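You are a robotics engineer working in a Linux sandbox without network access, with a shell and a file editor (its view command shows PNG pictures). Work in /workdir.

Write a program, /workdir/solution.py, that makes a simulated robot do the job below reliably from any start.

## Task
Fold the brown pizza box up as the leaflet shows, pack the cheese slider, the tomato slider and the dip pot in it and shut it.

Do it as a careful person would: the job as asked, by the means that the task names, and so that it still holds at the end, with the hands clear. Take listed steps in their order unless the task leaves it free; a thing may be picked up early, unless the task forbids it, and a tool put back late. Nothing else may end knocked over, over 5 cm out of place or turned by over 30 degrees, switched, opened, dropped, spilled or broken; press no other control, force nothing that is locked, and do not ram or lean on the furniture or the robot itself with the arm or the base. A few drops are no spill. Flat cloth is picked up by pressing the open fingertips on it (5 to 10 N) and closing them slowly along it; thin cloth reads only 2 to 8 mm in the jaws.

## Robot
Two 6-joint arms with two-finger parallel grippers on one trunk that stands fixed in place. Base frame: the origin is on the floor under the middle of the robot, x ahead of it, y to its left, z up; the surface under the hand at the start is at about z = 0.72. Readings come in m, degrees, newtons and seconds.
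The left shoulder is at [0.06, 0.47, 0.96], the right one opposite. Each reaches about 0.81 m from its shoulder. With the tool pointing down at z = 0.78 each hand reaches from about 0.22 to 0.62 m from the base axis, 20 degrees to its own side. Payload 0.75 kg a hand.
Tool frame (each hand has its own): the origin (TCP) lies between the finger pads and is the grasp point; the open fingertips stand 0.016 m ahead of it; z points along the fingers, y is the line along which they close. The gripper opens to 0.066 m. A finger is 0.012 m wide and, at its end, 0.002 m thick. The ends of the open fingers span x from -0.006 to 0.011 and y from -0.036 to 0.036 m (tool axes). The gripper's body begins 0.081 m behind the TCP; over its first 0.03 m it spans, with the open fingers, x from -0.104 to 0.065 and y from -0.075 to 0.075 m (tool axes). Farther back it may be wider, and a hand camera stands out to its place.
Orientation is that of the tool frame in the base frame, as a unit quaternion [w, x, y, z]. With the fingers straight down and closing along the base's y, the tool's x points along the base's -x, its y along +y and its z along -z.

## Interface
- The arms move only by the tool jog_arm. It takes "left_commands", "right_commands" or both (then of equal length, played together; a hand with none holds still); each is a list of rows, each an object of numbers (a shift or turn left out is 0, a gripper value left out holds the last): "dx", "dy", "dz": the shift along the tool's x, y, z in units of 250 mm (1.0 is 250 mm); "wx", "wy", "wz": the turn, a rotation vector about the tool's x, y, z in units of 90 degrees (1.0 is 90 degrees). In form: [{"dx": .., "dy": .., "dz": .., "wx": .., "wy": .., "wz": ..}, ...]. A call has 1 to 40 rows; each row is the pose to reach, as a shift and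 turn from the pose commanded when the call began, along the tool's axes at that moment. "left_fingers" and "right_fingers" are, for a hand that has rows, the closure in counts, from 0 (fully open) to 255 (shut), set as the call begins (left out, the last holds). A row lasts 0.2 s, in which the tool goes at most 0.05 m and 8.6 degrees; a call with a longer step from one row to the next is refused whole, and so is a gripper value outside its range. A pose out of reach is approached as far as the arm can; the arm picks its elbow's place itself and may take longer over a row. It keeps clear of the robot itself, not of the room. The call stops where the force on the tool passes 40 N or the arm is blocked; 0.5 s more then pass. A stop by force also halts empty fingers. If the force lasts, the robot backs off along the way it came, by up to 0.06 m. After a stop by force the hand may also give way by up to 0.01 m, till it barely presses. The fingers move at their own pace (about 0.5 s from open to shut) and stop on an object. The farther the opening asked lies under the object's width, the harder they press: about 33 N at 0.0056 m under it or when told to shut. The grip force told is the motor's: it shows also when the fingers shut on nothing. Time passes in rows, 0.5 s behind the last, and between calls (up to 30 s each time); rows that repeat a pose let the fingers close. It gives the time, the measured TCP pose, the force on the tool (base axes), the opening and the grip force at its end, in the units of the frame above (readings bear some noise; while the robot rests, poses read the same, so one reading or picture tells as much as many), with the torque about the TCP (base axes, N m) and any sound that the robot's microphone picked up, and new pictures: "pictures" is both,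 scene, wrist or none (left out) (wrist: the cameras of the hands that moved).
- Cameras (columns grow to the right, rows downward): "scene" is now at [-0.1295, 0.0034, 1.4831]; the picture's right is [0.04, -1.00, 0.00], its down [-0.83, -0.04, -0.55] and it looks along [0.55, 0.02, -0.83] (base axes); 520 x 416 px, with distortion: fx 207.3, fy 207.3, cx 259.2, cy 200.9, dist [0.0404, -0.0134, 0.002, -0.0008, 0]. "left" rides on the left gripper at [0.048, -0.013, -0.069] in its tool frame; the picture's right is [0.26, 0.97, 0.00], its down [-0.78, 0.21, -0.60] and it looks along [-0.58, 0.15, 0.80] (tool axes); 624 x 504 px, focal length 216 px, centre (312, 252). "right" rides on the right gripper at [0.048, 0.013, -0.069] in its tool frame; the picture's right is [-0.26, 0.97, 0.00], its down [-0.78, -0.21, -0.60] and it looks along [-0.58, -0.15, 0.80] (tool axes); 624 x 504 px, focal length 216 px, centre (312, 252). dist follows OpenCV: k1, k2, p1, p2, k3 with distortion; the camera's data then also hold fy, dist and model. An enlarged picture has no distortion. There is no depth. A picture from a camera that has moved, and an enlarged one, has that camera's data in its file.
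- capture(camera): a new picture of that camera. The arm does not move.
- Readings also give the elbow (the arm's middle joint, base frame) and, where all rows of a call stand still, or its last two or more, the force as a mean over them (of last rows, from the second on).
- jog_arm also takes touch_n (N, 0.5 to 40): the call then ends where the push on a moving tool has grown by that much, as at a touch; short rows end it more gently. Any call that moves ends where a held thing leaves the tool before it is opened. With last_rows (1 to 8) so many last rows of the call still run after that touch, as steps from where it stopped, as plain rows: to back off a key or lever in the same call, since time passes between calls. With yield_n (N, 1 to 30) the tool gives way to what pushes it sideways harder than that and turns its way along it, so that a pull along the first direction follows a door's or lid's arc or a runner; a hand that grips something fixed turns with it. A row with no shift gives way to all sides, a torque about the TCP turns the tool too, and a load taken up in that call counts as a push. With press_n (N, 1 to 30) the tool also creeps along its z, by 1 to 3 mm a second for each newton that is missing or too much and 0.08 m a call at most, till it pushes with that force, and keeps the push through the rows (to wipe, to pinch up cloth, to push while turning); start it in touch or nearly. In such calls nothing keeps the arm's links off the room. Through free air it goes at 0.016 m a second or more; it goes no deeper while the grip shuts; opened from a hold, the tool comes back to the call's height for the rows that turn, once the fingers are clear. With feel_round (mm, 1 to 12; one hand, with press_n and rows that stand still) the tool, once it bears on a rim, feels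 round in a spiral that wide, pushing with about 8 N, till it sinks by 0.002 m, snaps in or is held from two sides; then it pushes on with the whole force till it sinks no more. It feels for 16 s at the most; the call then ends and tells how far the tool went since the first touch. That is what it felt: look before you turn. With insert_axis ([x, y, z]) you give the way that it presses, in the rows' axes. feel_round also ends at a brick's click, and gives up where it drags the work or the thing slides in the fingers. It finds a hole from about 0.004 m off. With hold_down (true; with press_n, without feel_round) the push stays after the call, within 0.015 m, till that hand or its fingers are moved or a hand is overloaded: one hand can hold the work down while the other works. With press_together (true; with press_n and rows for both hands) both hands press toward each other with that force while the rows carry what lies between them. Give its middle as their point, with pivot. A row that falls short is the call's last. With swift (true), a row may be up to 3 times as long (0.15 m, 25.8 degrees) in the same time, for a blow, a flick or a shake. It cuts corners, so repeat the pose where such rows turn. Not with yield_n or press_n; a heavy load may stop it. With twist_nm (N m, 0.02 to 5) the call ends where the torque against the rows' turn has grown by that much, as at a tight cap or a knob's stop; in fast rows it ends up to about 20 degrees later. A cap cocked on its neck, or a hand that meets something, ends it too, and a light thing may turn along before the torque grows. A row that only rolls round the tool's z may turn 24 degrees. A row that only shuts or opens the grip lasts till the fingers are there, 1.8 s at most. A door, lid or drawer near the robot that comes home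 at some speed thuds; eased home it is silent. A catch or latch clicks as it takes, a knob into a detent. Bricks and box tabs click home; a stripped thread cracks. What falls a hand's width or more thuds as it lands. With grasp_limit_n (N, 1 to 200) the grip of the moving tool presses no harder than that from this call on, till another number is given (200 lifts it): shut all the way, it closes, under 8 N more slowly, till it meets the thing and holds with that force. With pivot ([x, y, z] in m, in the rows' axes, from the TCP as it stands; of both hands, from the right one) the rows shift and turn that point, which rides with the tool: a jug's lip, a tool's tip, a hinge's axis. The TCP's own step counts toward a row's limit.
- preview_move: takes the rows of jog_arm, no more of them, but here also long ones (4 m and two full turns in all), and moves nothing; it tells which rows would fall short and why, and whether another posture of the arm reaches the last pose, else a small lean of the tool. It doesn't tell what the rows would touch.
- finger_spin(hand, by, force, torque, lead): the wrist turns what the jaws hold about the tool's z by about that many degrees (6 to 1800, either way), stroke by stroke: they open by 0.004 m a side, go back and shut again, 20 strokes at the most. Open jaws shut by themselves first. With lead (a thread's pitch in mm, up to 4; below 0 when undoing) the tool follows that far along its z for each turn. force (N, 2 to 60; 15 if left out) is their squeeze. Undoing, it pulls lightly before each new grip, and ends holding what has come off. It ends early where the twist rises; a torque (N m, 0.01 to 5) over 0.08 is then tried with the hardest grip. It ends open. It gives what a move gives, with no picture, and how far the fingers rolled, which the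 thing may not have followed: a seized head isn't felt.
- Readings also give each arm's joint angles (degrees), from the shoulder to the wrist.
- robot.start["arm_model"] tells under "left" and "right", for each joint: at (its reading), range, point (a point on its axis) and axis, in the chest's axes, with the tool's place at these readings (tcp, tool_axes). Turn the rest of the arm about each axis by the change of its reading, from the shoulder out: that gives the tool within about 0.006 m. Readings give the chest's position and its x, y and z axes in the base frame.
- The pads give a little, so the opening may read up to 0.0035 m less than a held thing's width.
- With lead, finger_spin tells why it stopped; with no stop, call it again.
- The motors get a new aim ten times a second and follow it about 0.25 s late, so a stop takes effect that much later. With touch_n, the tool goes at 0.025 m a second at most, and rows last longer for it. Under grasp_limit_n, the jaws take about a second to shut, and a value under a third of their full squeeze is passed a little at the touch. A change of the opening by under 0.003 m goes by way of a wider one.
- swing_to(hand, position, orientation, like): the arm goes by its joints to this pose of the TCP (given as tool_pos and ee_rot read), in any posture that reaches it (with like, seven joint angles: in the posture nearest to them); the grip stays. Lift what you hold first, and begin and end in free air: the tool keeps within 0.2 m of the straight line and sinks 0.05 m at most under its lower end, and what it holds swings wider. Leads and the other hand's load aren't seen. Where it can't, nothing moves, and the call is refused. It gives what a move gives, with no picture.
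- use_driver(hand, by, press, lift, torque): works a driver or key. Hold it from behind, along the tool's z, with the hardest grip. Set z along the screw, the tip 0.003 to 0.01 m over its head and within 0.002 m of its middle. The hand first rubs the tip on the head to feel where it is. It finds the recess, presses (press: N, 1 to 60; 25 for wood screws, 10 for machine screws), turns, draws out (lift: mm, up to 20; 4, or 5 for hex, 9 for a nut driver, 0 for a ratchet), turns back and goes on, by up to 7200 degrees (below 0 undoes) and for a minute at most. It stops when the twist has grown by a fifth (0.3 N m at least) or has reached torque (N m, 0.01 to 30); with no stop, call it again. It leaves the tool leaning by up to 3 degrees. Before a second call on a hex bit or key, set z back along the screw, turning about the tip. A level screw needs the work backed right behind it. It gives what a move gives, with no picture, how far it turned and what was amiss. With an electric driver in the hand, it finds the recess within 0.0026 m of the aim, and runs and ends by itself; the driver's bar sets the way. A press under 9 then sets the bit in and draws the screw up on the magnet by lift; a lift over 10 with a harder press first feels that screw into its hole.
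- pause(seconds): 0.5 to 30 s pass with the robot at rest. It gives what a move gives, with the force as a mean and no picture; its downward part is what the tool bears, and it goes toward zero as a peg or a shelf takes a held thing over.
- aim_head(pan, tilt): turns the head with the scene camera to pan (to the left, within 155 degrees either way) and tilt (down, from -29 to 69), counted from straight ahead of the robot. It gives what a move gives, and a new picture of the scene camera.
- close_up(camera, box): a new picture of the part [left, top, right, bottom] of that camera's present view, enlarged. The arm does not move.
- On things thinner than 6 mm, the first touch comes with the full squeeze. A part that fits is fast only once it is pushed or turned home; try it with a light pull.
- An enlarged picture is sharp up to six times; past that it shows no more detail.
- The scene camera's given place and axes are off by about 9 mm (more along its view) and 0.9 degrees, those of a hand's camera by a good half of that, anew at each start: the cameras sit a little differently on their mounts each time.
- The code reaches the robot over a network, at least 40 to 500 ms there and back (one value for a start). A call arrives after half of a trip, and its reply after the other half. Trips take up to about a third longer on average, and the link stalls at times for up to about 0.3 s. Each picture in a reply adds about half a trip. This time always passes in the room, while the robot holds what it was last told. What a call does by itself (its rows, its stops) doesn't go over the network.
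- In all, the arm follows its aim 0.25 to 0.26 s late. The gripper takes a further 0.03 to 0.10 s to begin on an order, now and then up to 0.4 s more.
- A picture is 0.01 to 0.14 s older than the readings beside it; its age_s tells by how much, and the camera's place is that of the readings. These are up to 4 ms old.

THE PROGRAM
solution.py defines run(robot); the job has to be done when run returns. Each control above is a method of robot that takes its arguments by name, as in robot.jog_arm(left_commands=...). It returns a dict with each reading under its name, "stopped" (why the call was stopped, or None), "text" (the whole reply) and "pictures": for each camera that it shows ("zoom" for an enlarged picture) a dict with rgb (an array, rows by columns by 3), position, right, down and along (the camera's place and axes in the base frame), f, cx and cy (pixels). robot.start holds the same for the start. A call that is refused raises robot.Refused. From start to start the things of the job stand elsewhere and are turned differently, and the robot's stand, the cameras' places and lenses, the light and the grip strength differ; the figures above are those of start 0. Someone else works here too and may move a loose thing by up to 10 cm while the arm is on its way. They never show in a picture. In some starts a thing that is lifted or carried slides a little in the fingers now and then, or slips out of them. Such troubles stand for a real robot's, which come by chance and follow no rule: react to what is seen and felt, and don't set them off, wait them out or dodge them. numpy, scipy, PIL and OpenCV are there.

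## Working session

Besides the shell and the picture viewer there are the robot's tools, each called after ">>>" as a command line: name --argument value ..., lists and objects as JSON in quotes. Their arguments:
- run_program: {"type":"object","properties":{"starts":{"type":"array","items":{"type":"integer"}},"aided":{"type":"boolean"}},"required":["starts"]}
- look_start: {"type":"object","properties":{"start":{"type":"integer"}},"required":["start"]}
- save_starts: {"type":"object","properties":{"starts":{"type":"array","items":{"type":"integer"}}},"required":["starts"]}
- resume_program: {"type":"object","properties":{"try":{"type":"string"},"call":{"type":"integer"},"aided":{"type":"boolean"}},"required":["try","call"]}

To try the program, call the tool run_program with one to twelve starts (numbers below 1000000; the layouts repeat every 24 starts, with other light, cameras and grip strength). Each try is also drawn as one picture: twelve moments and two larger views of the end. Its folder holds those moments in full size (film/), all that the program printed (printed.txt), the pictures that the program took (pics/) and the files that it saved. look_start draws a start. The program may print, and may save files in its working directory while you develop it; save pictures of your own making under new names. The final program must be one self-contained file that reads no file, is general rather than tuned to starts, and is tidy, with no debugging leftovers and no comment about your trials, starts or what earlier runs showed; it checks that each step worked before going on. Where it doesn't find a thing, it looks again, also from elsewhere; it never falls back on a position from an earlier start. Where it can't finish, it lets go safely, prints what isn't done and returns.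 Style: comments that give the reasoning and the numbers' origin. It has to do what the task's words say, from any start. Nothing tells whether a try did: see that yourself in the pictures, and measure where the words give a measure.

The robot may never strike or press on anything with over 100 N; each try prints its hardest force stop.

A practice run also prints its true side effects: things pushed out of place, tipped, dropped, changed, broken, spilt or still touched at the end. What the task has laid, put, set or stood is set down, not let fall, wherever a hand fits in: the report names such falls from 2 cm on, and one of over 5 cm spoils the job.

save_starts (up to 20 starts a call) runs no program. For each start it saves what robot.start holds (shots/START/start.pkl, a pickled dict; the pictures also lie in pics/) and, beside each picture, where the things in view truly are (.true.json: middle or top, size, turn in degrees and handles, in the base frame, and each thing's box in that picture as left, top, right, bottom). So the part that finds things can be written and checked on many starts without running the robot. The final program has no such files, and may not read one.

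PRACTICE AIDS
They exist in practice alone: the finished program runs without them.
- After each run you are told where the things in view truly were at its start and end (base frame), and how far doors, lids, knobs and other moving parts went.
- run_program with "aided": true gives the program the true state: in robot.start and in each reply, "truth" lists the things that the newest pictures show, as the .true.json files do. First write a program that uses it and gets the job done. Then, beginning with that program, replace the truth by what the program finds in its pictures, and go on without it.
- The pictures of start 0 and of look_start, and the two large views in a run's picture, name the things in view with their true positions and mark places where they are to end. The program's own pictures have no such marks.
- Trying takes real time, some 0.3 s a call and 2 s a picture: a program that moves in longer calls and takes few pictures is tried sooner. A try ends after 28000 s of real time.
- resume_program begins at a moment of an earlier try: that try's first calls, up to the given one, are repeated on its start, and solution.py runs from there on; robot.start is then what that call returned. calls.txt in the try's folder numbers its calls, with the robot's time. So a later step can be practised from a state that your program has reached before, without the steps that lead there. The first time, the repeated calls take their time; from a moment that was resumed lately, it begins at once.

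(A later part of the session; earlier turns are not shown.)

```bash
cd /workdir && cat src/e_vision.py
```

```text
# ---------------------------------------------------------------- seeing

def sample(image, pixels):
    return map_coordinates(image, [pixels[..., 1] - 0.5, pixels[..., 0] - 0.5], order=1, mode='nearest')


def edge_samples(spacing=6.0):
    """Points along all panels' rims, on both faces: panel number, place in the flat blank, direction."""
    found = []
    for number, panel in enumerate(PANELS.values()):
        corners = np.array(panel.corners, float)
        for a, b in zip(corners, np.roll(corners, -1, axis=0)):
            for d in np.arange(3, norm(b - a) - 2, spacing):
                found += [(number, *(a + unit(b - a) * d), z, *unit(b - a), 0) for z in (0, CARD)]
    found = np.array(found)
    return found[:, 0].astype(int), found[:, 1:4], found[:, 4:]


RIM_PANEL, RIM_POINT, RIM_RUN = edge_samples()


def rim_points(box, index=slice(None), shift=0.0):
    R, t = (np.array([getattr(slab, key) for slab in box.slabs.values()])[RIM_PANEL[index]] for key in 'Rt')
    return np.einsum('nij,nj->ni', R, RIM_POINT[index] + shift * RIM_RUN[index]) + t


def finger_outline():
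    """Points and directions along the edges of the open fingers that the hand's camera sees against the room."""
    points, runs = [], []
    for s in (1, -1):
        near, far = np.array([8.2, s * (FULL_GAP / 2 + 1.5), TIP[2]]), np.array([-1.6, s * FULL_GAP / 2, TIP[2]])
        flank, face = np.array([0.2, s * 0.45, -1]), np.array([-0.35, s * 0.1, -1])
        for a, b in ((near + flank * 3, near + flank * 22), (far + [7.8, 0, 0], far + [1.5, 0, 0]),
                     (far + face * 3, far + face * 30)):
            points += [a + (b - a) * f for f in np.linspace(0, 1, 8)]
            runs += [unit(b - a)] * 8
    return np.array(points), np.array(runs)


def hidden_by(balls, eye, points):
    """Whether the robot's balls stand between the eye and the points; those around the eye itself do not count."""
    to_balls, wide = balls - eye, np.resize(RADII, balls.shape[-2]) + 4
    along, far = unit(points - eye) @ np.swapaxes(to_balls, -1, -2), norm(to_balls)[..., None, :]
    return ((far ** 2 - along ** 2 < wide ** 2) & (along > 0) & (along < norm(points - eye)[..., None])
            & (far > wide + 8)).any(-1)


class View:
    """A picture, its camera, and the robot's own parts that may hide things in it."""

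    def __init__(self, picture, arm, balls):
        self.arm, self.balls = arm, balls
        self.read = arm and arm.read
        self.told = (np.column_stack([picture[key] for key in ('right', 'down', 'along')]),
                     np.array(picture['position']) * 1000)
        self.R, self.eye = self.told
        self.focal = np.array([picture['f'], picture.get('fy', picture['f'])])
        self.centre = np.array([picture['cx'], picture['cy']])
        self.lens = picture.get('dist')
        self.raw = picture['rgb'].astype(np.float32)
        self.rgb = cv2.GaussianBlur(self.raw, (0, 0), 0.7)
        self.grey = self.rgb.mean(-1)
        # Red minus blue over the sum: tells brown card from the grey table whatever the shading.
        self.warmth = (self.rgb[..., 0] - self.rgb[..., 2]) / (self.rgb.sum(-1) + 30)

    @cached_property
    def structure(self):
        """Local means of the products xx, xy and yy of the brightness' relative slopes."""
        shade = np.log(cv2.GaussianBlur(self.raw.mean(-1), (0, 0), 0.6) + 15)
        y, x = np.gradient(shade)
        return [cv2.GaussianBlur(product, (0, 0), 1.1) for product in (x * x, x * y, y * y)]

    @cached_property
    def blind(self):
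        """Zero where the picture shows the room, nan where the robot is in the way."""
        rows, columns = self.grey.shape
        rays = self.rays(np.stack(np.meshgrid(np.arange(2, columns, 4.0), np.arange(2, rows, 4.0)), -1))
        seen = self.shows(self.eye + rays * ((TABLE - self.eye[2]) / np.minimum(rays[..., 2:], -0.05)), 4)
        return np.where(cv2.resize(seen.astype(np.uint8), (columns, rows), interpolation=cv2.INTER_NEAREST), 0, np.nan)

    def project(self, points, pose=None):
        R, eye = pose or (self.R, self.eye)
        d = (points - eye) @ R
        p = d[..., :2] / np.maximum(d[..., 2:], 1e-3)
        if self.lens is not None:
            k1, k2, p1, p2, k3 = self.lens
            r2, xy = (p ** 2).sum(-1, keepdims=True), p.prod(-1, keepdims=True)
            p = p * (1 + k1 * r2 + k2 * r2 ** 2 + k3 * r2 ** 3) + 2 * xy * [p1, p2] + (r2 + 2 * p ** 2) * [p2, p1]
        return p * self.focal + self.centre

    def rays(self, pixels):
        p = (pixels - self.centre) / self.focal
        return unit(np.concatenate([p, np.ones_like(p[..., :1])], -1)) @ self.R.T

    def shows(self, points, border=8):
        """Whether points are in the picture and not behind the robot."""
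        pixels, d = self.project(points), points - self.eye
        far, rays = norm(d), unit(d)
        seen = (pixels > border).all(-1) & (pixels < np.array(self.grey.shape[::-1]) - border).all(-1)
        seen &= (d @ self.R[:, 2] > 20) & (PLATE.range_along(self.eye, rays) > far)
        return seen & ~hidden_by(self.balls, self.eye, points)

    def card_range(self, box, pixels):
        rays = self.rays(pixels)
        return np.min([slab.range_along(self.eye, rays) for slab in box.solids()], axis=0)

    def outline(self, box, index=np.arange(len(RIM_PANEL))):
        """Rim samples that should show as edges: numbers, pixels, outward normals, and whether card lies behind."""
        index = index[self.shows(rim_points(box, index))]
        points = rim_points(box, index)
        pixels, far = self.project(points), norm(points - self.eye)
        normals = unit(self.project(rim_points(box, index, 1.0)) - pixels + 1e-9)[:, ::-1] * [1, -1]
        beyond = self.card_range(box, pixels + np.multiply.outer([-7, -3, -0.8, 0.8, 3, 7], normals)) - far
        flip = beyond[2] > beyond[3]
        normals[flip], beyond[:, flip] = -normals[flip], beyond[::-1, flip]
        inner = np.isfinite(beyond[3:]).all(0) & (beyond[3] > 8)
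        edge = (abs(beyond[2]) < 5) & (inner | np.isinf(beyond[3:]).all(0))
        return index[edge], pixels[edge], normals[edge], inner[edge]

    def edginess(self, pixels, normals, inner, steps):
        """How much each step along the normals looks like the edge; from 1 on it counts as one."""
        line = pixels[:, None] + normals[:, None] * steps[:, None]
        before, behind = (line + normals[:, None] * d for d in (-1, 1))
        # Against the room, warmth drops; a drop onto the black of the robot does not count.
        lit = np.minimum(*(sample(self.grey, line + normals[:, None] * d) for d in (-3, 3))) > 35
        drop = (sample(self.warmth, before) - sample(self.warmth, behind)) * lit / 0.035
        # Against other card, there is the cut edge's pattern or a step in brightness.
        x, y = normals.T[..., None]
        xx, xy, yy = (sample(image, line) for image in self.structure)
        slope = np.sqrt(np.maximum(xx * x * x + 2 * xy * x * y + yy * y * y, 0)) / 0.045
        return np.where(inner[:, None], slope, drop)

    def support(self, box, index):
        """Evidence for these rim samples: up to 1 for each that lies on an edge, down to -1 for each that does not."""
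        _, pixels, normals, inner = self.outline(box, index)
        return np.sum(np.clip(self.edginess(pixels, normals, inner, np.arange(-2.0, 3)).max(1), 0, 2) - 1)

    def match(self, box, reach):
        """Where the edges really are, searched within 'reach' pixels: numbers, pixels, normals, how many were sought."""
        index, pixels, normals, inner = self.outline(box)
        if reach > 6:       # edges within the card's own area are too easily mistaken from afar
            index, pixels, normals, inner = (a[~inner] for a in (index, pixels, normals, inner))
        steps = np.arange(-reach, reach + 0.1, 0.5)
        edge = self.edginess(pixels, normals, inner, steps)
        best, rows = edge.argmax(1), np.arange(len(index))
        found = (edge[rows, best] > 1) & (best > 0) & (best < len(steps) - 1)
        best = np.clip(best, 1, len(steps) - 2)
        a, b, c = (edge[rows, best + k] for k in (-1, 0, 1))
        offset = steps[best] + 0.5 * np.clip(0.5 * (a - c) / (a - 2 * b + c - 1e-9), -1, 1)
        return index[found], (pixels + normals * offset[:, None])[found], normals[found], len(index)

    def contrast(self, image, points, outward, places):
        """For each place (x, y, heading) of an outline: summed contrast across it, and how many samples show."""
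        turns, limit = np.swapaxes(rot(2, np.radians(places[:, 2])), 1, 2), np.array(image.shape[::-1]) - 1
        image, values = image + self.blind, []
        for ring in (points - outward, points + outward):
            x, y = np.moveaxis(np.clip(self.project(ring @ turns + (places * [1, 1, 0])[:, None]), 0, limit), -1, 0)
            values.append(image[y.astype(int), x.astype(int)])
        difference = np.clip(values[0] - values[1], -0.5, 1)
        return np.nansum(difference, axis=1), np.isfinite(difference).sum(1)

    def from_above(self, x, y, height):
        """The picture laid onto a level grid, and which cells it shows."""
        points = np.stack(np.broadcast_arrays(x[:, None], y, TABLE + height), -1)
        pixels = self.project(points).astype(np.float32) - 0.5
        return cv2.remap(self.rgb, pixels, None, cv2.INTER_LINEAR), self.shows(points, 2)


def match_fingers(view, grey, mount, reach):
    """Where the dark fingers' outline lies in the mean of a hand's pictures."""
    points, runs = finger_outline()
    pixels = view.project(points, mount)
    normals = unit(view.project(points + runs * 0.1, mount) - pixels)[:, ::-1] * [1, -1]
    inside = np.c_[np.full(len(points), 2.0), np.sign(points[:, 1]) * (FULL_GAP / 2 + 6), np.full(len(points), -4.0)]
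    normals *= np.sign(np.sum((pixels - view.project(inside, mount)) * normals, axis=1))[:, None]
    steps = np.arange(-reach - 1, reach + 1.01, 0.25)
    profile = sample(grey, pixels[:, None] + normals[:, None] * steps[:, None])
    rise = profile[:, 8:] - profile[:, :-8]
    weight = (np.maximum(rise - 0.6 * rise.max(1)[:, None], 0)
              * (abs(np.arange(rise.shape[1]) - rise.argmax(1)[:, None]) < 8))
    offset = weight @ steps[4:-4] / (weight.sum(1) + 1e-9)
    found = rise.max(1) > 20
    return points[found], (pixels + normals * offset[:, None])[found], normals[found]


def grid(middle, reach, step, turn=0, turn_step=1):
    """Places (x, y, heading) around a middle one."""
    shifts = np.arange(-(reach // step), reach // step + 1) * step
    turns = np.arange(-(turn // turn_step), turn // turn_step + 1) * turn_step
    return middle + np.stack(np.meshgrid(shifts, shifts, turns), -1).reshape(-1, 3)


def best_match(marks, places):
    """The place where outlines (view, image, points, outward) match best, and their mean contrast there.

    Hidden samples count for a little less than a fair match, so that it gains nothing to hide.
    """
    scores = []
    for part in np.array_split(places, len(places) // 3000 + 1):
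        total, seen = np.sum([view.contrast(*mark, part) for view, *mark in marks], axis=0)
        scores.append(total / (0.7 * seen + 0.3 * max(len(mark[2]) for mark in marks) + 1))
    scores = np.concatenate(scores)
    return places[scores.argmax()], scores.max()


def slide_box(views, box, reach, step, turn):
    """The box at the place where its outline best parts card from the rest, within 'reach' and 'turn' of where it is."""
    marks, back = [], rot(2, np.radians(box.place[2]))
    for view in views:
        index, _, normals, inner = view.outline(box, np.arange(0, len(RIM_PANEL), 3))
        points = (rim_points(box, index) - box.place * [1, 1, 0]) @ back
        outward = unit(normals @ view.R[:, :2].T) @ back * step * 0.7
        marks.append((view, view.warmth / 0.07, points[~inner], outward[~inner]))
    return box.moved(best_match(marks, grid(box.place, reach, step, turn, step / 3))[0])


def bent(box, hinges, angles):
    """The two creases of the wall top lie too close to tell apart, so they are taken to bend alike."""
    angles = dict(zip(hinges, angles))
    return box.folded(angles | {'inner wall': angles['wall top']} if 'wall top' in angles else angles)


def swing_hinges(views, box, ranges):
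    """The box with the named hinges at those angles of their ranges that the pictures support best."""
    tries = [bent(box, ranges, angles) for angles in itertools.product(*ranges.values())]
    moving = np.flatnonzero(norm(rim_points(tries[0]) - rim_points(tries[-1])) > 4)
    moving = moving[::len(moving) // 150 + 1]
    return max(tries, key=lambda guess: sum(view.support(guess, moving) for view in views)
               - sum(abs(guess.angles[name] - box.angles[name]) for name in ranges) / 20)


def find_blank(view):
    """The flat blank's place in a scene picture, by sliding its shape over the card-coloured cells; or None."""
    cell = 4.0
    x, y = np.arange(0, 900, cell), np.arange(-700, 600, cell)
    rgb, shown = view.from_above(x, y, CARD)
    warmth = (rgb[..., 0] - rgb[..., 2]) / (rgb.sum(-1) + 30)
    shown &= rgb.mean(-1) > 60
    warmth -= np.percentile(warmth[shown], 35)          # the bare table sets the light's colour
    vote = np.where((warmth > 0.055) & (warmth < 0.24), 1, -1).astype(np.float32) * shown
    best = 0, None
    for heading in range(0, 360, 3):
        shape = np.zeros((201, 201), np.uint8)
        for panel in PANELS.values():
            corners = np.array(panel.corners) @ rot(2, np.radians(heading))[:2, :2].T / cell + 100
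            cv2.fillConvexPoly(shape, np.round(corners[:, ::-1]).astype(np.int32), 1)
        kernel = 2.0 * shape - cv2.dilate(shape, np.ones((11, 11)))     # card inside, none in a band around
        score = cv2.filter2D(vote, -1, kernel, borderType=cv2.BORDER_CONSTANT)
        i, j = np.unravel_index(score.argmax(), score.shape)
        if score[i, j] > best[0]:
            best = score[i, j], (x[i], y[j], heading)
    return Box(best[1]) if best[0] * cell ** 2 > 40000 else None      # a third of the blank's area at least


# How far off the calibration's unknowns may be: per arm six joints and the camera's turn and place, then
# the scene camera's turn and place.
ARM_DOUBT = np.r_[np.radians([1, 1, 1, 3, 2, 3]), np.radians([0.6] * 3), [5.0] * 3]
DOUBT = np.r_[ARM_DOUBT, ARM_DOUBT, np.radians([1.0] * 3), [9.0] * 3] / 2
# After it, a hand's camera is still a little off, in another way in each posture.
POSTURE_DOUBT = np.r_[np.tile(np.r_[np.zeros(6), np.radians([0.06] * 3), [0.25] * 3], 2), np.zeros(6)]
HINGES = [name for name in PANELS if name not in ('base', 'inner wall')]


class Watcher(Mover):
    """Adds the cameras: calibration, and following the box through its folds."""

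    def __init__(self, robot):
        super().__init__(robot)
        self.errors = np.zeros(len(DOUBT))
        for arm in self.arms:
            (R, eye), (p, tool) = View(robot.start['pictures'][arm.name], arm, None).told, self.tool_reading(arm)
            arm.mount = Rotation.from_matrix(tool.T @ R).as_matrix(), (eye - p) @ tool

    def arm_errors(self, arm, errors):
        return errors[:12] if arm is self.left else errors[12:24]

    def mount(self, arm, errors):
        e = self.arm_errors(arm, errors)
        return turn(e[6:9]) @ arm.mount[0], arm.mount[1] + e[9:]

    def camera(self, view, errors):
        if view.arm is None:
            return turn(errors[24:27]) @ view.told[0], view.told[1] + errors[27:]
        tip, R = view.arm.pose(view.read + self.arm_errors(view.arm, errors)[:6])
        mount_R, mount_p = self.mount(view.arm, errors)
        return R @ mount_R, tip + R @ (mount_p - TIP)

    def view(self, picture, arm=None):
        view = View(picture, arm, np.concatenate([a.balls(a.measured()) for a in self.arms]))
        view.R, view.eye = self.camera(view, self.errors)
        return view

    def hand_view(self, arm):
        return self.view(self.robot.capture(camera=arm.name)['pictures'][arm.name], arm)

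    def scene_view(self):
        return self.view(self.robot.capture(camera='scene')['pictures']['scene'])

    def zoom_view(self, around, size=260):
        """An enlarged scene picture of about 'size' mm to each side of a point."""
        scene = self.scene
        middle, half = scene.project(around), size * scene.focal[0] / norm(around - scene.eye)
        limits = np.clip(np.r_[middle - [half, half * 0.8], middle + [half, half * 0.8]], 0,
                         np.tile(scene.grey.shape[::-1], 2))
        reply = self.robot.close_up(camera='scene', box=limits.astype(int).tolist())
        return self.view(reply['pictures']['zoom'])

    def fit(self, views, box, reaches, hinges=(), doubt=POSTURE_DOUBT):
        """Fit the box's place, the named hinges and the calibration, as far as it is in doubt, to the views' edges.

        Returns the box, the calibration and the share of the edges that lie within 2 pixels.
        """
        count = 3 + len(hinges)
        x = start = np.r_[box.place, [box.angles[name] for name in hinges], self.errors]
        hands = [[view for view in views if view.arm is arm] for arm in self.arms if doubt is DOUBT]
        hands = [(group[0], np.mean([view.grey for view in group], axis=0)) for group in hands if group]
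        doubt = np.r_[20, 20, 3, [1.5] * len(hinges), doubt]
        steps = np.diag(doubt)[doubt > 0]

        def unpack(x):
            return bent(box.moved(x[:3]), hinges, x[3:count]), x[count:]

        def misses(x):
            guess, errors = unpack(x)
            points = rim_points(guess)
            out = [np.sum((view.project(points[index], self.camera(view, errors)) - pixels) * normals, axis=1)
                   for view, (index, pixels, normals, _) in zip(views, rims)]
            out += [3 * np.sum((view.project(points, self.mount(view.arm, errors)) - pixels) * normals, axis=1)
                    for (view, _), (points, pixels, normals) in zip(hands, fingers)]
            return np.concatenate(out)

        for reach in reaches:
            guess, errors = unpack(x)
            for view in views:
                view.R, view.eye = self.camera(view, errors)
            rims = [view.match(guess, reach) for view in views]
            fingers = [match_fingers(view, grey, self.mount(view.arm, errors), reach) for view, grey in hands]
            miss = misses(x)
            slopes = np.array([misses(x + step * 1e-3) - miss for step in steps]).T / 1e-3
            for _ in range(5):      # Gauss-Newton with Cauchy weights, so that false edges count for little
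                weighted = slopes.T / (1 + (miss / max(0.7, reach / 5)) ** 2)
                x = x - np.linalg.solve(weighted @ slopes + np.eye(len(steps)),
                                        weighted @ miss + (x - start)[doubt > 0] / doubt[doubt > 0]) @ steps
                miss = misses(x)
        matched = sum(len(rim[0]) for rim in rims)
        return *unpack(x), np.sum(abs(miss[:matched]) < 2) / max(60, sum(rim[3] for rim in rims))

    def locate(self, views, box, loose, reach):
        """The box as the views show it, searched within 'reach' of this one, and the share of its edges found."""
        for view in views:
            view.R, view.eye = self.camera(view, self.errors)
        if reach > 30:
            box = slide_box(views, box, reach, 14, 35)
        box = self.fit(views, slide_box(views, box, 30, 6, 10), (10, 7))[0]
        for ranges in loose:
            box = swing_hinges(views, box, ranges)
        box, _, share = self.fit(views, box, (8, 5, 3), HINGES)
        return box, share

    def viewpoints(self, arm, count):
        """Poses with unlike wrist angles from which the hand's camera has the blank in the middle of its picture."""
        n = 3000
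        tips = self.box.at(30, 0, 0) + self.rng.uniform([-120, -200, 110], [200, 260, 180], (n, 3))
        R = tilted(unit((arm.shoulder - self.box.at(0, 0)) * [1, 1, 0]), self.rng.uniform(-12, 48, n),
                   self.rng.uniform(-35, 35, n), self.rng.uniform(-180, 180, n))
        q = arm.solve(tips, R)
        eye, look = tips + R @ (arm.mount[1] - TIP), R @ unit([-0.25, 0, 0.95])
        centred = eye + look * ((TABLE - eye[:, 2]) / look[:, 2])[:, None]
        q = q[(joint_room(q) > 5) & (look[:, 2] < -0.6) & (abs(q[:, 5]) < 2.3)
              & (norm(centred - self.box.at(45, 0)) < 75)]
        q = q[self.free_space(arm, q, FULL_GAP) > 45]
        if len(q) < count:
            raise GiveUp(f'the {arm.name} camera cannot get a look at the blank')
        chosen = [abs(q - arm.q).max(1).argmin()]
        while len(chosen) < count:
            chosen.append(norm((q[:, None] - q[chosen]) * [2, 1, 1, 1, 1, 0.5]).min(1).argmax())
        q = q[chosen][np.argsort(q[chosen, 5])]
        return zip(*arm.pose(q if abs(q[0, 5] - arm.q[5]) < abs(q[-1, 5] - arm.q[5]) else q[::-1]))

    def calibrate(self):
        """The readings are degrees off, the work needs millimetres: use the blank as a calibration target."""
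        views = [self.zoom_view(self.box.at(0, 0))]
        for arm in self.arms:
            for tip, R in self.viewpoints(arm, 6):
                self.fly(arm, tip, R)
                self.move(arm, rest=1)
                views.append(self.hand_view(arm))
            self.park(arm)
        self.box, self.errors, share = self.fit(views, self.box, (40, 28, 18, 10, 5, 3, 3), doubt=DOUBT)
        for arm in self.arms:
            arm.offsets = self.arm_errors(arm, self.errors)[:6]
            self.settle(arm)
        return share
```

```bash
cd /workdir && sed -n 1,300p src/f_fold.py
```

```text
# ---------------------------------------------------------------- folding
# Measured on this card: a crease bent to some angle springs back to 0.64 of what that exceeds 15 degrees,
# and resists with about 1.6 N mm a radian for each mm of its length.

HOLD_FORCE = 24.0       # on the base: with the finger's friction enough for the folds, and well under the 40 N stop
EDGE_PUSH = 9.5         # on a flat panel's edge: enough to lift it past its yield, less than the holder bears
FOLD_GAP = 40.0
PACKING_PLACE = np.array([358.0, -100.0, 68.0])
WALL_HEIGHT = 58.0
STRIP = ('front wall', 'wall top', 'inner wall')
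NOSE_UP = 36.0                  # what the back wall's crease keeps of a right angle, under the box's weight
STRIP_SPOTS = (22, 52, 82)      # along the inner wall's edge: on a tab or clear of both


def rest_after(peak):
    return 0.64 * max(peak - 15, 0)


def peak_for(rest):
    return rest / 0.64 + 15


def fold_force(angle, rest, length, radius):
    return 1.6 * length * np.radians(max(angle - max(rest, rest_after(angle)), 0)) / radius


def outer_finger(R, outward, gap):
    """From between the jaws to the end of the finger that lies toward 'outward'."""
    y = R[..., 1]
    return y * np.sign(np.sum(y * outward, axis=-1, keepdims=True)) * gap / 2


def under_edge(edge, radial, outward, depth, R, gap=FOLD_GAP):
    """Where the tip is when a panel's edge has ridden 'depth' up the outer finger's face.

    Once the panel is steeper than the finger, the finger's end pushes on its face, that far from the edge.
    """
    along = np.cross(UP, outward)
    down = unit(R[..., 2] - np.multiply.outer(R[..., 2] @ along, along))
    steeper = (-radial @ outward > down @ outward)[..., None]
    return edge + depth * np.where(steeper, -radial, down) - outer_finger(R, outward, gap)


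class Folder(Watcher):
    """The folds. One hand presses the box on the table, the other works."""

    def __init__(self, robot):
        super().__init__(robot)
        self.peaks = {}

    def insist(self, what, done, attempt, tries=5, place=None, slack=6):
        """Bring the box to its place, attempt a step, draw back and look, until the look shows that it is done."""
        for _ in range(tries):
            if done():
                return
            if place is not None:
                self.bring(place, slack)
            self.attempt(what, attempt)
        if not done():
            raise GiveUp(f'could not {what}')

    def attempt(self, what, action):
        for step in (action, self.withdraw, self.look):
            try:
                step()
            except Miss as miss:
                self.note('miss', what, miss)
                print(f'Trouble on the way to {what}: {miss}')

    def withdraw(self):
        """Take all push off both hands, loosen their hold and lift them the way that is freest."""
        for arm in self.arms:
            if arm.force.any():
                arm.q = arm.measured()
            if arm.holding:
                self.release(arm, self.opening(arm) + 20)
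        paths = {}
        for arm in self.arms:
            tip, R = arm.pose()
            if tip[2] < TABLE + 75:
                ups = UP - np.linspace(0, 1, 4)[:, None] * R[:, 2] * [1, 1, 0] / max(-R[2, 2], 0.5)
                tips = tip + ups[:, None] * np.linspace(0, TABLE + 85 - tip[2], 7)[1:, None]
                space = np.nan_to_num(self.free_space(arm, arm.solve(tips, R), arm.gap), nan=-99)
                paths[arm] = self.straight(arm, [Way(tip, R), Way(tips[np.minimum(space, 20).sum(1).argmax(), -1], R, step=25)])
        if paths:
            self.play(paths)

    def best_place(self, wish, shapes, margin, *tasks):
        """The place nearest the wished one where the box, in all these shapes, keeps a margin to the room.

        Each task lists ways (arm, opening, tips, axes) to work at the box as it stands; one should be possible there.
        """
        here = self.box.place
        points = np.concatenate([rim_points(shape)[::6] for shape in shapes]
                                + [slab.world(np.c_[slab.corners, 0 * slab.offsets])
                                   for shape in shapes for slab in shape.solids()])
        best = np.array(wish, float)
        for spread in (35, 25, 10, 4):
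            places = best + self.rng.normal(0, spread, (200, 3)) * [1, 1, 0.18] * np.arange(200).clip(0, 1)[:, None]
            turns = rot(2, np.radians(places[:, 2] - here[2]))

            def there(points):
                return (points - here * [1, 1, 0]) @ np.swapaxes(turns, 1, 2) + (places * [1, 1, 0])[:, None]

            # If it cannot be helped, the tray may be nudged; the leaflet less so, and the rest not at all.
            cost = norm((places - wish) * [1, 1, 4])
            for name, solid in (self.things | {'plate': PLATE}).items():
                overlap = np.maximum(margin - solid.distance(there(points), sideways=True).min(1), 0)
                cost += {'tray': 0.5, 'leaflet': 4}.get(name, 20) * overlap ** 2
            for task in tasks:
                hardships = []
                for arm, gap, tips, R in task:
                    q = arm.solve(there(tips), turns[:, None] @ R)
                    clear = np.nan_to_num(clearance(arm.balls(q, gap), self.room()))
                    hardships.append((np.maximum(6 - joint_room(q), 0) ** 2 + np.maximum(14 - clear, 0) ** 2).max(1))
                cost += 2 * np.min(hardships, axis=0)
            best = places[cost.argmin()]
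        return best

    def pressing_plans(self, arm, spots, boxes, keep=300, dragged=None):
        """Ways to press with the shut fingers on one of the spots (u, v) of the panels that lie on the table."""
        n = 900
        home = unit((arm.shoulder - boxes[0].at(*spots[0])) * [1, 1, 0])
        R = tilted(home, self.rng.uniform(-30, 52, n), self.rng.uniform(-42, 42, n), self.rng.uniform(-180, 180, n))
        spots = np.c_[np.array(spots)[self.rng.integers(len(spots), size=n)], CARD + resting_height(R)]
        places = [boxes[0]] + [dragged] * bool(dragged)
        tips = np.stack([box.slabs[box.ground].world(spots) for box in places], 1)
        tilt = np.degrees(np.arccos(-R[:, 2, 2]))
        flat = [name for name in PANELS if all(box.axes(name)[2, 2] > 0.99 for box in boxes)]
        return self.rate(arm, R, tips, 0, boxes + places[1:], flat, 0.1 * tilt + np.maximum(tilt - 42, 0), keep)

    def ridge_plans(self, arm, u, alongs, boxes):
        """Ways to press on the wall top with the shut fingers, their broad way across it so that they stay on it."""
        n, (out, along, _) = 400, self.box.axes()
        lean, ahead = self.rng.uniform(-45, 45, n), self.rng.uniform(-12, 12, n)
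        R = tilted(along, lean, -ahead, self.rng.choice([0, 180], n) + self.rng.uniform(-25, 25, n))
        spots = np.c_[np.full(n, u), self.rng.choice(alongs, n), WALL_HEIGHT + resting_height(R)]
        return self.rate(arm, R, self.box.slabs['base'].world(spots)[:, None], 0, boxes,
                         (*STRIP, 'side+', 'front ear+', 'front ear-'), abs(lean) / 8 + abs(ahead) / 4, 100)

    def team(self, options):
        """Of several (worker's plans, holder's plans), the best pair."""
        score, work, hold = max((self.pair(*option) for option in options), key=lambda found: found[0])
        self.note('team', score, work, hold)
        if work is None:
            raise Miss('there is no room for both hands')
        return work, hold

    def make_room(self, arm, postures):
        """Park the other hand if it is near any of these postures."""
        other = self.other(arm)
        if arm_to_arm(arm.balls(postures), other.balls()).min() < 30 and not other.force.any():
            self.park(other)

    def hover(self, arm, tip, R, gap):
        """Come to a place above the work and take out what the arm is off there."""
        self.fly(arm, tip, R, gap)
        self.move(arm, Way(tip, R), rest=1)

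    def press(self, plan, force=HOLD_FORCE):
        tip, R = plan.tips[0], plan.R
        self.make_room(plan.arm, plan.q)
        self.hover(plan.arm, tip + UP * 18, R, 0)
        self.move(plan.arm, Way(tip, R, step=6), Way(tip, R, -UP * force), rest=1)

    def drag(self, place):
        """Drag the flat blank under two pressing fingers, which grip the card a little better than the table does.

        They press far apart and near the corners of panels, or the table's friction would win in a turn.
        """
        start, end = self.box, self.box.moved(place)
        spots = {self.left: [(120, 80), (75, 80), (70, 130), (120, 130), (175, 75), (120, 40)],
                 self.right: [(-120, -80), (-75, -80), (-70, -130), (-120, -130), (-170, -75), (-75, -40)]}
        plans = self.team([[self.pressing_plans(arm, spots[arm], [start], 40, end) for arm in self.arms]])
        for plan in plans:
            self.press(plan, 12)
        aims = {plan.arm: plan.tips[0] for plan in plans}
        for share in (1, 0.6, 0.6):
            left = [(plan.tips[1] - plan.arm.pose(plan.arm.measured())[0]) * [1, 1, 0] for plan in plans]
            if max(norm(left)) < 5:
                break
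            paths = {}
            for plan, d in zip(plans, left):
                tips = np.linspace(aims[plan.arm], aims[plan.arm] + d * share, int(max(norm(left)) / 10) + 3)
                force = 2.5 * d / max(norm(d), 5) - UP * 12
                paths[plan.arm] = [(plan.arm.solve(tip, plan.R), force) for tip in [*tips, tips[-1]]]
                aims[plan.arm] = tips[-1]
            self.play(paths)
        self.box = end

    def pinch(self, arm, force=14):
        """Shut the jaws on card, so lightly that their opening still shows whether there is any."""
        arm.holding = True
        self.move(arm, gap=0, rest=5, grasp_limit_n=force)
        self.show(arm, 'pinch')
        if self.opening(arm) < 0.7:
            raise Miss('the jaws shut on nothing')

    def release(self, arm, gap):
        arm.holding = False
        self.move(arm, gap=gap, rest=2, grasp_limit_n=200)

    def pinch_pose(self, box, name, along, depth, side, flip):
        """Tip and axes for the jaws astride a standing wall, 'depth' down from its top, the wrist leaning along it."""
        crease, angle = box.crease(name), box.angles[name]
        z = -np.multiply.outer(cos(side), crease.radial(angle)) - np.multiply.outer(sin(side), crease.along)
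        tip = (crease.middle + crease.radial(angle) * (PANELS[name].reach - depth)
               + crease.normal(angle) * PANELS['wall top'].reach / 2 * (name == 'front wall')
               + np.multiply.outer(along, crease.along))
        return tip, frame(z, np.multiply.outer(flip, crease.normal(angle)))

    def take_hold(self, boxes, walls, depth=24, force=14):
        """Pinch one of the walls so that the hand can go along with all these boxes. Returns the arm and its ways."""
        n, plans = 300, []
        for name in walls:
            grasp = self.rng.uniform(-55, 55, n), depth, self.rng.uniform(-35, 35, n), self.rng.choice([-1, 1], n)
            path = [boxes[0], *boxes, boxes[-1]]
            tips, R = (np.stack(part, 1) for part in zip(*[self.pinch_pose(box, name, *grasp) for box in path]))
            tips[:, [0, -1]] -= R[..., 2][:, [0, -1]] * (depth + 20)
            for arm in self.arms:
                plans += self.rate(arm, R, tips, 32, path, STRIP if name == 'front wall' else [name],
                                   abs(grasp[0]) / 20 + abs(grasp[2]) / 8, 1)
        if not plans:
            raise Miss('no hand can get hold of the box')
        score, arm, R, _, tips, _, _ = max(plans, key=lambda plan: plan.score)
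        self.note('hold', round(score), arm.name)
        self.make_room(arm, arm.solve(tips, R))
        self.hover(arm, tips[0], R[0], 32)
        self.move(arm, Way(tips[1], R[1]))
        self.pinch(arm, force)
        return arm, [Way(*pose) for pose in zip(tips[1:], R[1:])]

    def shift(self, place, walls):
        """Pinch one of the standing walls and slide the box along the table."""
        arm, (start, end, away) = self.take_hold([self.box, self.box.moved(place)], walls)
        self.move(arm, *[way._replace(tip=way.tip + UP * 3) for way in (start, end)], end, rest=1)
        self.box = self.box.moved(place)
        self.release(arm, 32)
        self.move(arm, away)

    def edge_stroke(self, name, start, peak, R, swing, along):
        """Box and way for each step of the stroke that raises a panel whose edge is off the table.

        Past upright the hand leans back by 'swing' more, which spares reach.
        """
        crease, reach = self.box.crease(name), PANELS[name].reach
        steps = []
        for angle in np.linspace(start, peak, int((peak - start) / 6) + 2):
            depth = np.interp(angle, [start + 15, start + 50], [min(reach * sin(start), 12), 12])
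            axes = about(crease.along, swing * np.interp(angle, [70, 125], [0, 1])) @ R
            tip = under_edge(crease.point(angle, reach, along), crease.radial(angle), crease.out, depth, axes)
            force = (0.8 * fold_force(angle, start, 176, reach - depth) * crease.normal(angle)
                     - np.interp(angle, [25, 55], [6, 0]) * crease.radial(angle))
            steps.append((self.box.folded({name: angle}), Way(tip, axes, force)))
        return steps

    def plan_lift(self, name, stroke, alongs, inwards):
        """Both hands' parts in a stroke that starts at the edge of a panel; the holder presses in line with it.

        The open hand leans 15 degrees away from the panel, so that the finger's face is a steep ramp.
        Returns the holder's plan, the working arm, its axes at the first touch, and the stroke's arguments.
        """
        box, crease, n = self.box, self.box.crease(name), 250
        lean, side = self.rng.uniform(10, 22, n), self.rng.uniform(14, 28, n) * self.rng.choice([-1, 1], n)
        flip, swing = self.rng.choice([0, 180], n), self.rng.uniform(0, 28, n)
        R = tilted(crease.out, lean, side, flip)
        first = tilted(crease.out, self.rng.uniform(3, lean - 4), -3 * np.sign(side), flip + 12 * np.sign(side))
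        options = []
        for along in alongs:
            steps = stroke(R, swing, along)
            boxes, ways = zip(*[steps[k] for k in np.r_[0, np.linspace(0, len(steps) - 1, 5), 1].astype(int)])
            tips = np.stack([way.tip for way in ways], 1)
            tips[:, :2] += crease.out * 8
            tips[:, -1] += UP * 15 - crease.out * 40        # where the soft arm jumps to if the finger slips off
            axes = np.stack([first] + [way.R for way in ways[1:]], 1)
            spots = [(crease.middle + crease.along * (along + aside) - crease.out * inward - box.at(0, 0))
                     @ box.axes()[:2].T for aside in (-20, 0, 20) for inward in inwards]
            cost = 0.5 * abs(lean - 15) + 0.3 * (abs(side) - 14) + abs(along) / 25 + swing / 20
            touched = STRIP if name == 'front wall' else [name]
            options += [([plan._replace(index=(plan.index, along))
                          for plan in self.rate(arm, axes, tips, FOLD_GAP, boxes, touched, cost)],
                         self.pressing_plans(self.other(arm), spots, list(boxes[1:6:2]))) for arm in self.arms]
        work, hold = self.team(options)
        i, along = work.index
        return hold, work.arm, first[i], (R[i], swing[i], along)

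    def engage_edge(self, arm, R, tip, force, outward):
        """Bring the finger down beside the edge, onto the table if the edge is low, and up to it."""
        low = tip[2] - abs(R[2, 1]) * FOLD_GAP / 2 < TABLE + 2
        tip, down = tip + UP * 4.9 * abs(R[2, 0]), -UP * 5 * low
        self.hover(arm, tip + outward * 8 + UP * 12, R, FOLD_GAP)
        self.move(arm, Way(tip + outward * 7, R, NO_FORCE, 5), Way(tip + outward * 7, R, down), Way(tip, R, down, 4),
                  Way(tip, R, force + down), rest=1)

    def start_lift(self, arm, first, R, crease, reach, along):
        """Flat card offers no gap to get under: push on its edge, and return the ways that lift it by 33 degrees.

        One corner of the finger's end takes the edge up by friction. That would slip at about 15 degrees,
        so after 4 mm the hand rocks from the axes 'first' to R, which walks the other corner under the edge.
        """
```

```bash
cd /workdir && sed -n 300,585p src/f_fold.py
```

```text
        """
        corner = np.array([4.9 * np.sign(R[2, 0]), 0, 0])

        def way(angle, axes):
            return Way(crease.point(angle, reach, along) - outer_finger(axes, crease.out, FOLD_GAP) - axes @ corner, axes,
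                       fold_force(angle, 0, 176, reach) * crease.normal(angle) - EDGE_PUSH * crease.radial(angle), 3)

        ways = [way(0, first), way(5, first), way(8, frame(R[:, 2], first[:, 1])), way(9, R)]
        self.engage_edge(arm, first, ways[0].tip, ways[0].force, crease.out)
        return ways + [way(angle, R) for angle in range(12, 34, 3)]

    def overbend(self, name, rest):
        """How far to bend a crease for it to rest at 'rest': further each time that it has stayed short."""
        now, last = self.box.angles[name], self.peaks.get(name, 0)
        more = np.clip((rest - now) / 0.64, 6, 15) if last and now > rest_after(last) - 20 else 0
        return max(peak_for(rest), last + more)

    def check_edge(self, arm):
        """An edge that bears on the finger pushes the jaws open, which the gripper's motor feels."""
        if self.reply[arm.name + '_grip_force'] < 1.2:
            raise Miss('the edge slipped off the finger')

    def lift_edge(self, arm, ways):
        """Follow the ways of start_lift, and on by what the arm trails them: a centimetre, when it is stretched."""
        self.trace(arm, 'lift', ways)
        last = ways[-1]
        for _ in range(2):
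            self.check_edge(arm)
            low = ways[-1].tip[2] - arm.pose(arm.measured())[0][2]
            if low > 2:
                last = last._replace(tip=last.tip + UP * low)
                self.trace(arm, 'lift', [last])

    def raise_panel(self, name, rest):
        """Fold a panel up from the table and past its place."""
        peak, crease, start = self.overbend(name, rest), self.box.crease(name), self.box.angles[name]
        alongs = np.linspace(-1, 1, 5) * {'side': 70, 'wing': 32, 'flap': 64}[name[:4]]
        hold, arm, first, (R, swing, along) = self.plan_lift(
            name, lambda *how: self.edge_stroke(name, 0, peak, *how), alongs, (100, 120, 140, 155))
        self.press(hold)
        if start < 3:
            self.lift_edge(arm, self.start_lift(arm, first, R, crease, PANELS[name].reach, along))
            tip = arm.pose()[0]
            self.move(arm, Way(tip, R), Way(tip + crease.out * 18, R))
            start = 6
        steps = self.edge_stroke(name, start, peak, R, swing, along)
        self.engage_edge(arm, R, steps[0][1].tip, steps[0][1].force, crease.out)
        self.trace(arm, name, [way for _, way in steps[:5]])
        self.check_edge(arm)
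        self.trace(arm, name, [way for _, way in steps[5:]])
        self.box, self.peaks[name] = self.box.folded({name: rest_after(peak)}), peak
        self.take(self.robot.pause(seconds=10))
        back = [way for box, way in steps if box.angles[name] > rest_after(peak) - 20][::-3]
        self.move(arm, *[Way(way.tip, way.R, step=20) for way in back[1:]])

    def ear_stroke(self, name, peak, lean, flip):
        """Box and way for each step that turns a pinched ear, the wrist leaning toward the ear's crease.

        The jaws reach 13 mm down and cross the top edge 39 mm from the crease, which leaves the inner finger
        room up to 156 degrees. On the way they bring the side wall to 87 degrees, where the ear's lower edge
        still clears the card under it.
        """
        side, steps = PANELS[name].parent, []
        start, upright = self.box.angles[name], self.box.angles[side]
        for angle in np.linspace(start, peak, int((peak - start) / 5.9) + 2):
            box = self.box.folded({name: angle, side: np.interp(angle, [start, start + 25], [upright, 87])})
            crease = box.folded({side: min(box.angles[side] + 5, 87)}).crease(name)
            up = crease.along * np.sign(crease.along[2])
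            z = np.multiply.outer(sin(lean), crease.radial(angle)) - np.multiply.outer(cos(lean), up)
            u, v = np.sign(PANELS[name].hinge)
            steps.append((box, Way(box.at(u * (88.2 + 39), v * 150.2, CARD / 2, name) + z * 13,
                                   frame(z, np.multiply.outer(flip, crease.normal(angle))))))
        return steps

    def turn_ear(self, name, rest):
        """Pinch an ear and roll the hand about its crease. A mere push would lean the softer side wall over."""
        peak, gap = min(self.overbend(name, rest), 156), 20 if name == 'back ear+' else 30
        lean, flip = np.tile(np.arange(-15, 28, 3.0), 2), np.repeat([1, -1], 15)
        steps = self.ear_stroke(name, peak, lean, flip)
        boxes, ways = zip(*[steps[k] for k in np.linspace(0, len(steps) - 1, 7).astype(int)])
        tips, R = (np.stack(part, 1) for part in list(zip(*ways))[:2])
        u, v = np.sign(PANELS[name].hinge)
        spots = [(a, b) for a in (-40, 0, 40, 55) for b in (-40, 0, 40) if np.hypot(a - 75 * u, b - 70 * v) > 125]
        spots += [(a, b) for a in (165, 178, 193) for b in (30, 55, 68, 82)]
        work, hold = self.team([(self.rate(arm, R, tips, 20, boxes, [name, PANELS[name].parent], abs(lean) / 5),
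                                 self.pressing_plans(self.other(arm), spots, list(boxes[::3]))) for arm in self.arms])
        arm, steps = work.arm, self.ear_stroke(name, peak, lean[work.index], flip[work.index])
        self.press(hold, 16)
        first = steps[0][1]
        self.hover(arm, first.tip - first.R[:, 2] * 32, first.R, gap)
        self.move(arm, first)
        self.pinch(arm)
        self.trace(arm, name, [way for _, way in steps], gap=0, grasp_limit_n=200)
        self.box, self.peaks[name] = self.box.folded({name: rest_after(peak) - 3}), peak
        self.take(self.robot.pause(seconds=15))
        self.move(arm, *[way for box, way in steps[-2::-1] if box.angles[name] > rest_after(peak) - 6])
        self.release(arm, 24)

    def strip(self, wall, top):
        """The box with its front wall at an angle, and the two creases of the wall top sharing the angle 'top'."""
        return self.box.folded({'front wall': wall, 'wall top': top / 2, 'inner wall': top / 2})

    def strip_stroke(self, R, swing, along):
        """Box and way for each step that raises the front wall, from the free edge of the inner wall on.

        A push out there would fold the wall top over before the wall is up. So as soon as that edge is off
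        the table, the finger goes in under it, as near to the wall top as lets the other finger clear the ears.
        """
        foot, steps = self.box.crease('front wall'), []
        walls = np.linspace(max(self.box.angles['front wall'], 22), 89, 12)
        for wall, top, lever in [(0, 0, 51.5), (0, 34, 51.5)] + [(wall, 22, 6) for wall in walls]:
            box = self.strip(wall, top)
            finger = box.crease('inner wall').point(top / 2, lever, along)
            steps.append((box, Way(finger - outer_finger(R, foot.out, FOLD_GAP), R,
                                   0.8 * fold_force(wall, 0, 196, 68) * foot.normal(wall))))
        return steps

    def raise_strip(self):
        hold, arm, first, (R, swing, along) = self.plan_lift('front wall', self.strip_stroke, STRIP_SPOTS,
                                                             (110, 130, 150))
        self.press(hold)
        ways, out = [way for _, way in self.strip_stroke(R, swing, along)[2:]], self.box.axes()[0]
        edge = self.box.at(204.8, along, 0, 'inner wall')
        if edge[2] < TABLE + 5:
            self.lift_edge(arm, self.start_lift(arm, first, R, self.strip(0, 0).crease('wall top'), 58.3, along))
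        else:
            beside = edge - outer_finger(R, out, FOLD_GAP) + out * 12
            self.hover(arm, beside + UP * 15, R, FOLD_GAP)
            self.move(arm, Way(beside - UP * min(edge[2] - TABLE - 1, 20), R))
        self.trace(arm, 'front wall', [ways[0]._replace(force=-3 * out, step=7)] + ways[1:])
        self.box = self.strip(rest_after(89), 15)
        self.take(self.robot.pause(seconds=12))
        tip = ways[-1].tip
        self.move(arm, *[Way(tip + out * ahead + UP * up, R, step=15) for ahead, up in ((35, 5), (65, 35), (70, 70))])

    def tuck_stroke(self, side, flip, along):
        """Box, way and opening for each step that folds the wall top over and the inner wall down.

        The inner finger first presses hard just inside the wall top, which bends that alone, then goes out on
        the inner wall and leads it down. The hand leans outward, so that the other finger gets behind the front
        wall; closing, it keeps that from springing back, and the wall top ends up between the two.
        """
        out, steps = self.box.axes()[0], []
        rest = [self.box.angles[name] for name in STRIP]
        # The three angles, how far out on the inner wall the finger is, the hand's lean and its downward push.
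        keys = [(78, 14, 12, 35, 28, 0), (86, 22, 19, 35, 28, 1), (88, 34, 27, 35, 28, 2), (88, 47, 29, 35, 30, 3),
                (88, 57, 30, 34, 33, 3), (88, 58, 30, 24, 35, 5), (88, 60, 30, 15, 35, 7), (88, 72, 36, 14, 33, 10),
                (88, 82, 46, 16, 29, 10), (88, 86, 58, 21, 22, 8), (89, 86, 68, 30, 13, 5), (89, 86, 72, 44, 4, 2)]
        keys = [(*rest, 34, 28, 0)] * 2 + keys
        for k, (wall, top, inner, lever, lean, push) in enumerate(keys):
            box, R = self.box.folded(dict(zip(STRIP, (wall, top, inner)))), tilted(out, lean + 0 * side, side, flip)
            crease, foot = box.crease('inner wall'), box.crease('front wall')
            finger = crease.point(inner, lever, along)
            if k < 2:       # down beside the free edge, then in under it
                finger += out * (20 * crease.radial(inner) @ out + 12) + UP * 25 * (k == 0)
            gap = 56
            if k > 1 and top + inner > 80:
                gap = (finger - foot.point(wall, 0)) @ foot.normal(wall) / cos(lean + wall - 90) + 1
            steps.append((box, Way(finger + outer_finger(R, out, gap), R, -UP * push), gap))
        return steps

    def tuck_strip(self):
        side, flip = np.tile(np.arange(-28, 29, 2.0), 2), np.repeat([0, 180], 29)
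        spots, options = [(a, b) for a in (-60, -45, -30) for b in (-40, -20, 0, 20, 40)], []
        for along in (50,):
            steps = self.tuck_stroke(side, flip, along)
            boxes, ways, _ = zip(*[steps[k] for k in np.linspace(0, len(steps) - 1, 7).astype(int)])
            tips, R = (np.stack(part, 1) for part in list(zip(*ways))[:2])
            options += [([plan._replace(index=(plan.index, along)) for plan in self.rate(
                arm, R, tips, 40, boxes, STRIP, abs(abs(side) - 20) / 3)],
                self.pressing_plans(self.other(arm), spots, [box for box, _, _ in steps[2:11]])) for arm in self.arms]
        work, hold = self.team(options)
        arm, (i, along) = work.arm, work.index
        steps = self.tuck_stroke(side[i], flip[i], along)
        self.press(hold)
        self.hover(arm, *steps[0][1][:2], steps[0][2])
        for _, way, gap in steps[1:]:
            self.trace(arm, 'front wall', [way], gap=gap)
        self.box, self.heard, arm.holding = self.strip(90, 180), '', False
        self.seat_tabs(arm, along, steps[-1][1].R)
        self.release(arm, 30)

    def seat_tabs(self, arm, along, R):
        """Squeeze the foot of the inner wall home.

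        The tabs are 2 mm too long to pass and scrape over the base. A slight lift eases that,
        and an outward pull adds to the squeeze.
        """
        out, gap = self.box.axes()[0], self.opening(arm)
        self.trace(arm, 'front wall', [Way(self.box.at(93 - gap / 2, along, 9), R, -UP * 3)] * 3, gap=gap + 2)
        for pull in (0, 3, 5, 7, 0, 7, 9, 0, 9, 11):
            gap = self.opening(arm)
            if gap < 11:
                return
            self.trace(arm, 'front wall', [Way(self.box.at(96 - gap / 2, along, 12), R, UP * 3 + out * pull)] * 4, gap=0)
        raise Miss('the inner wall did not come home')

    def press_tabs(self):
        """The tabs stand in their slots; a push on the inner side of the wall top drives them through."""
        plans = [plan for arm in self.arms for plan in self.ridge_plans(arm, 85, (-40, 0, 40), [self.box])]
        if not plans:
            raise Miss('no hand reaches the wall top')
        self.press(max(plans, key=lambda plan: plan.score), 20)

    def bring(self, place, slack=6):
        """Slide the box to a place where the hands have room: by a wall if one stands, else flat."""
        walls = ('side-', 'side+', 'front wall') if self.box.ground == 'base' else ('front wall',)
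        walls = [name for name in walls if self.box.angles[name] > 60]
        for _ in range(4):
            if norm((self.box.place - place) * [1, 1, 2.5]) > slack:
                self.attempt('slide the box', lambda: self.shift(place, walls) if walls else self.drag(place))

    def fold(self, name, rest, least, how, place, slack):
        self.insist(f'fold the {name}', lambda: self.box.angles[name] > least, lambda: how(name, rest), 9, place, slack)

    def clear_place(self, name, wish):
        """A place near the wished one where the named panel can swing up."""
        return self.best_place(wish, [self.box.folded({name: angle}) for angle in (0, 45, 60, 85)], 8)

    def fold_sides(self):
        for name, wish, slack in (('side-', (311, -191, 45), 16), ('side+', (345, -215, 42), 6)):
            self.fold(name, 85, 82, self.raise_panel, self.clear_place(name, wish), slack)

    def fold_ears(self):
        """Once the ear next to the robot's plate is in, the box can come nearer to the left arm."""
        way = self.ear_stroke('back ear+', 90, np.array([9.0]), np.array([1]))[0][1]
        R = tilted(self.box.axes()[1], np.array([30.0]), 0.0, 90.0)
        place = self.best_place((378, -205, 46), [self.box], 5, [(self.right, 20, way.tip, way.R)],
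                                [(self.left, 0, self.box.at(u, 80)[None], R) for u in (180, 195)])
        self.fold('back ear+', 91, 84, self.turn_ear, place, 7)
        place = self.best_place((305, -160, 47), [self.box], 12)
        for name, least in (('front ear+', 81), ('front ear-', 81), ('back ear-', 84)):
            self.fold(name, 91, least, self.turn_ear, place, 12)

    def fold_front(self):
        R = tilted(self.box.axes()[0], np.array([10, 15]), np.array([-3, 20]))
        works = [(self.left, FOLD_GAP, np.array([self.box.at(193, v)] * 2), R) for v in STRIP_SPOTS]
        place = self.best_place((310, -175, 48), [self.box], 8, works)
        self.insist('raise the front wall', lambda: self.box.angles['front wall'] > 42, self.raise_strip, 9, place, 9)
        self.save('strip')
        self.insist('fold the inner wall down', lambda: self.box.angles['inner wall'] > 75, self.tuck_strip, 1, place, 14)
        self.insist('click the tabs home', lambda: 'click' in self.heard, self.press_tabs, 3)

    def pitched(self, pitch, place):
        """The box with its lid flat on the table and its nose up."""
        return Box(place, 'lid', self.box.angles | {'back wall': pitch})

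    def rock_up(self):
        """Fold the back wall by tipping the rest of the box up about its crease.

        The box stays nose up, as far as the crease keeps its bend. So it can slide on over the things in
        front of it, which brings its lid out from under the robot's plate, flat and in reach.
        """
        start, peak = self.box.place, 97
        end = self.best_place((500, -20, 45), [self.pitched(NOSE_UP - 5, start)], 12)
        pitches = np.r_[np.linspace(0, peak, 13), np.linspace(peak, NOSE_UP, 7)[1:]]
        shares = np.interp(np.maximum.accumulate(pitches), [0, 20, 45, peak], [0, 0.5, 0.95, 1])
        boxes = [self.pitched(pitch, start + (end - start) * share) for pitch, share in zip(pitches, shares)]
        arm, ways = self.take_hold(boxes, ['front wall'], 38, 200)
        self.trace(arm, ('back wall', 'lid', 'back ear+', 'side+', 'side-', 'front wall', 'inner wall'), ways[:13])
        self.box = boxes[-1]
        self.take(self.robot.pause(seconds=10))
        self.move(arm, *ways[13:-1])
        self.release(arm, 32)
        self.move(arm, ways[-1])

    def fold_lid(self):
        """The wings have to stand upright to go in. The flap is left short, so that it rubs and holds the lid."""
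        for name, wish, rest, least in (('wing-', (495, -10, 45), 80, 86), ('flap', (495, -10, 45), 62, 55),
                                        ('wing+', (520, -20, 38), 80, 86)):
            self.fold(name, rest, least, self.raise_panel, self.clear_place(name, wish), 14)
            self.save(name)

    def rock_down(self):
        """Put the box back on its base. The lid rises as the nose comes down, and passes the robot's plate."""
        start, pitch, boxes = self.box.place, self.box.angles['back wall'], [self.box]
        for share, way in ((0.15, 0.1), (0.3, 0.25), (0.45, 0.45), (0.6, 0.65), (0.75, 0.85), (0.88, 1), (1, 1)):
            shape = Box(start, 'lid', self.box.angles, pitch * share)
            place = self.best_place(start + (PACKING_PLACE - start) * way, [shape], 12)
            boxes.append(Box(place, 'lid', self.box.angles, pitch * share))
        self.note('down', [(b.place, round(min(s.distance(rim_points(b)).min() for s in self.room()))) for b in boxes])
        arm, ways = self.take_hold(boxes, ['front wall'], 38, 200)
        self.move(arm, *ways[:-1], rest=1)
        self.box = Box(place, 'base', self.box.angles)
        self.release(arm, 32)
        self.move(arm, ways[-1])
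```

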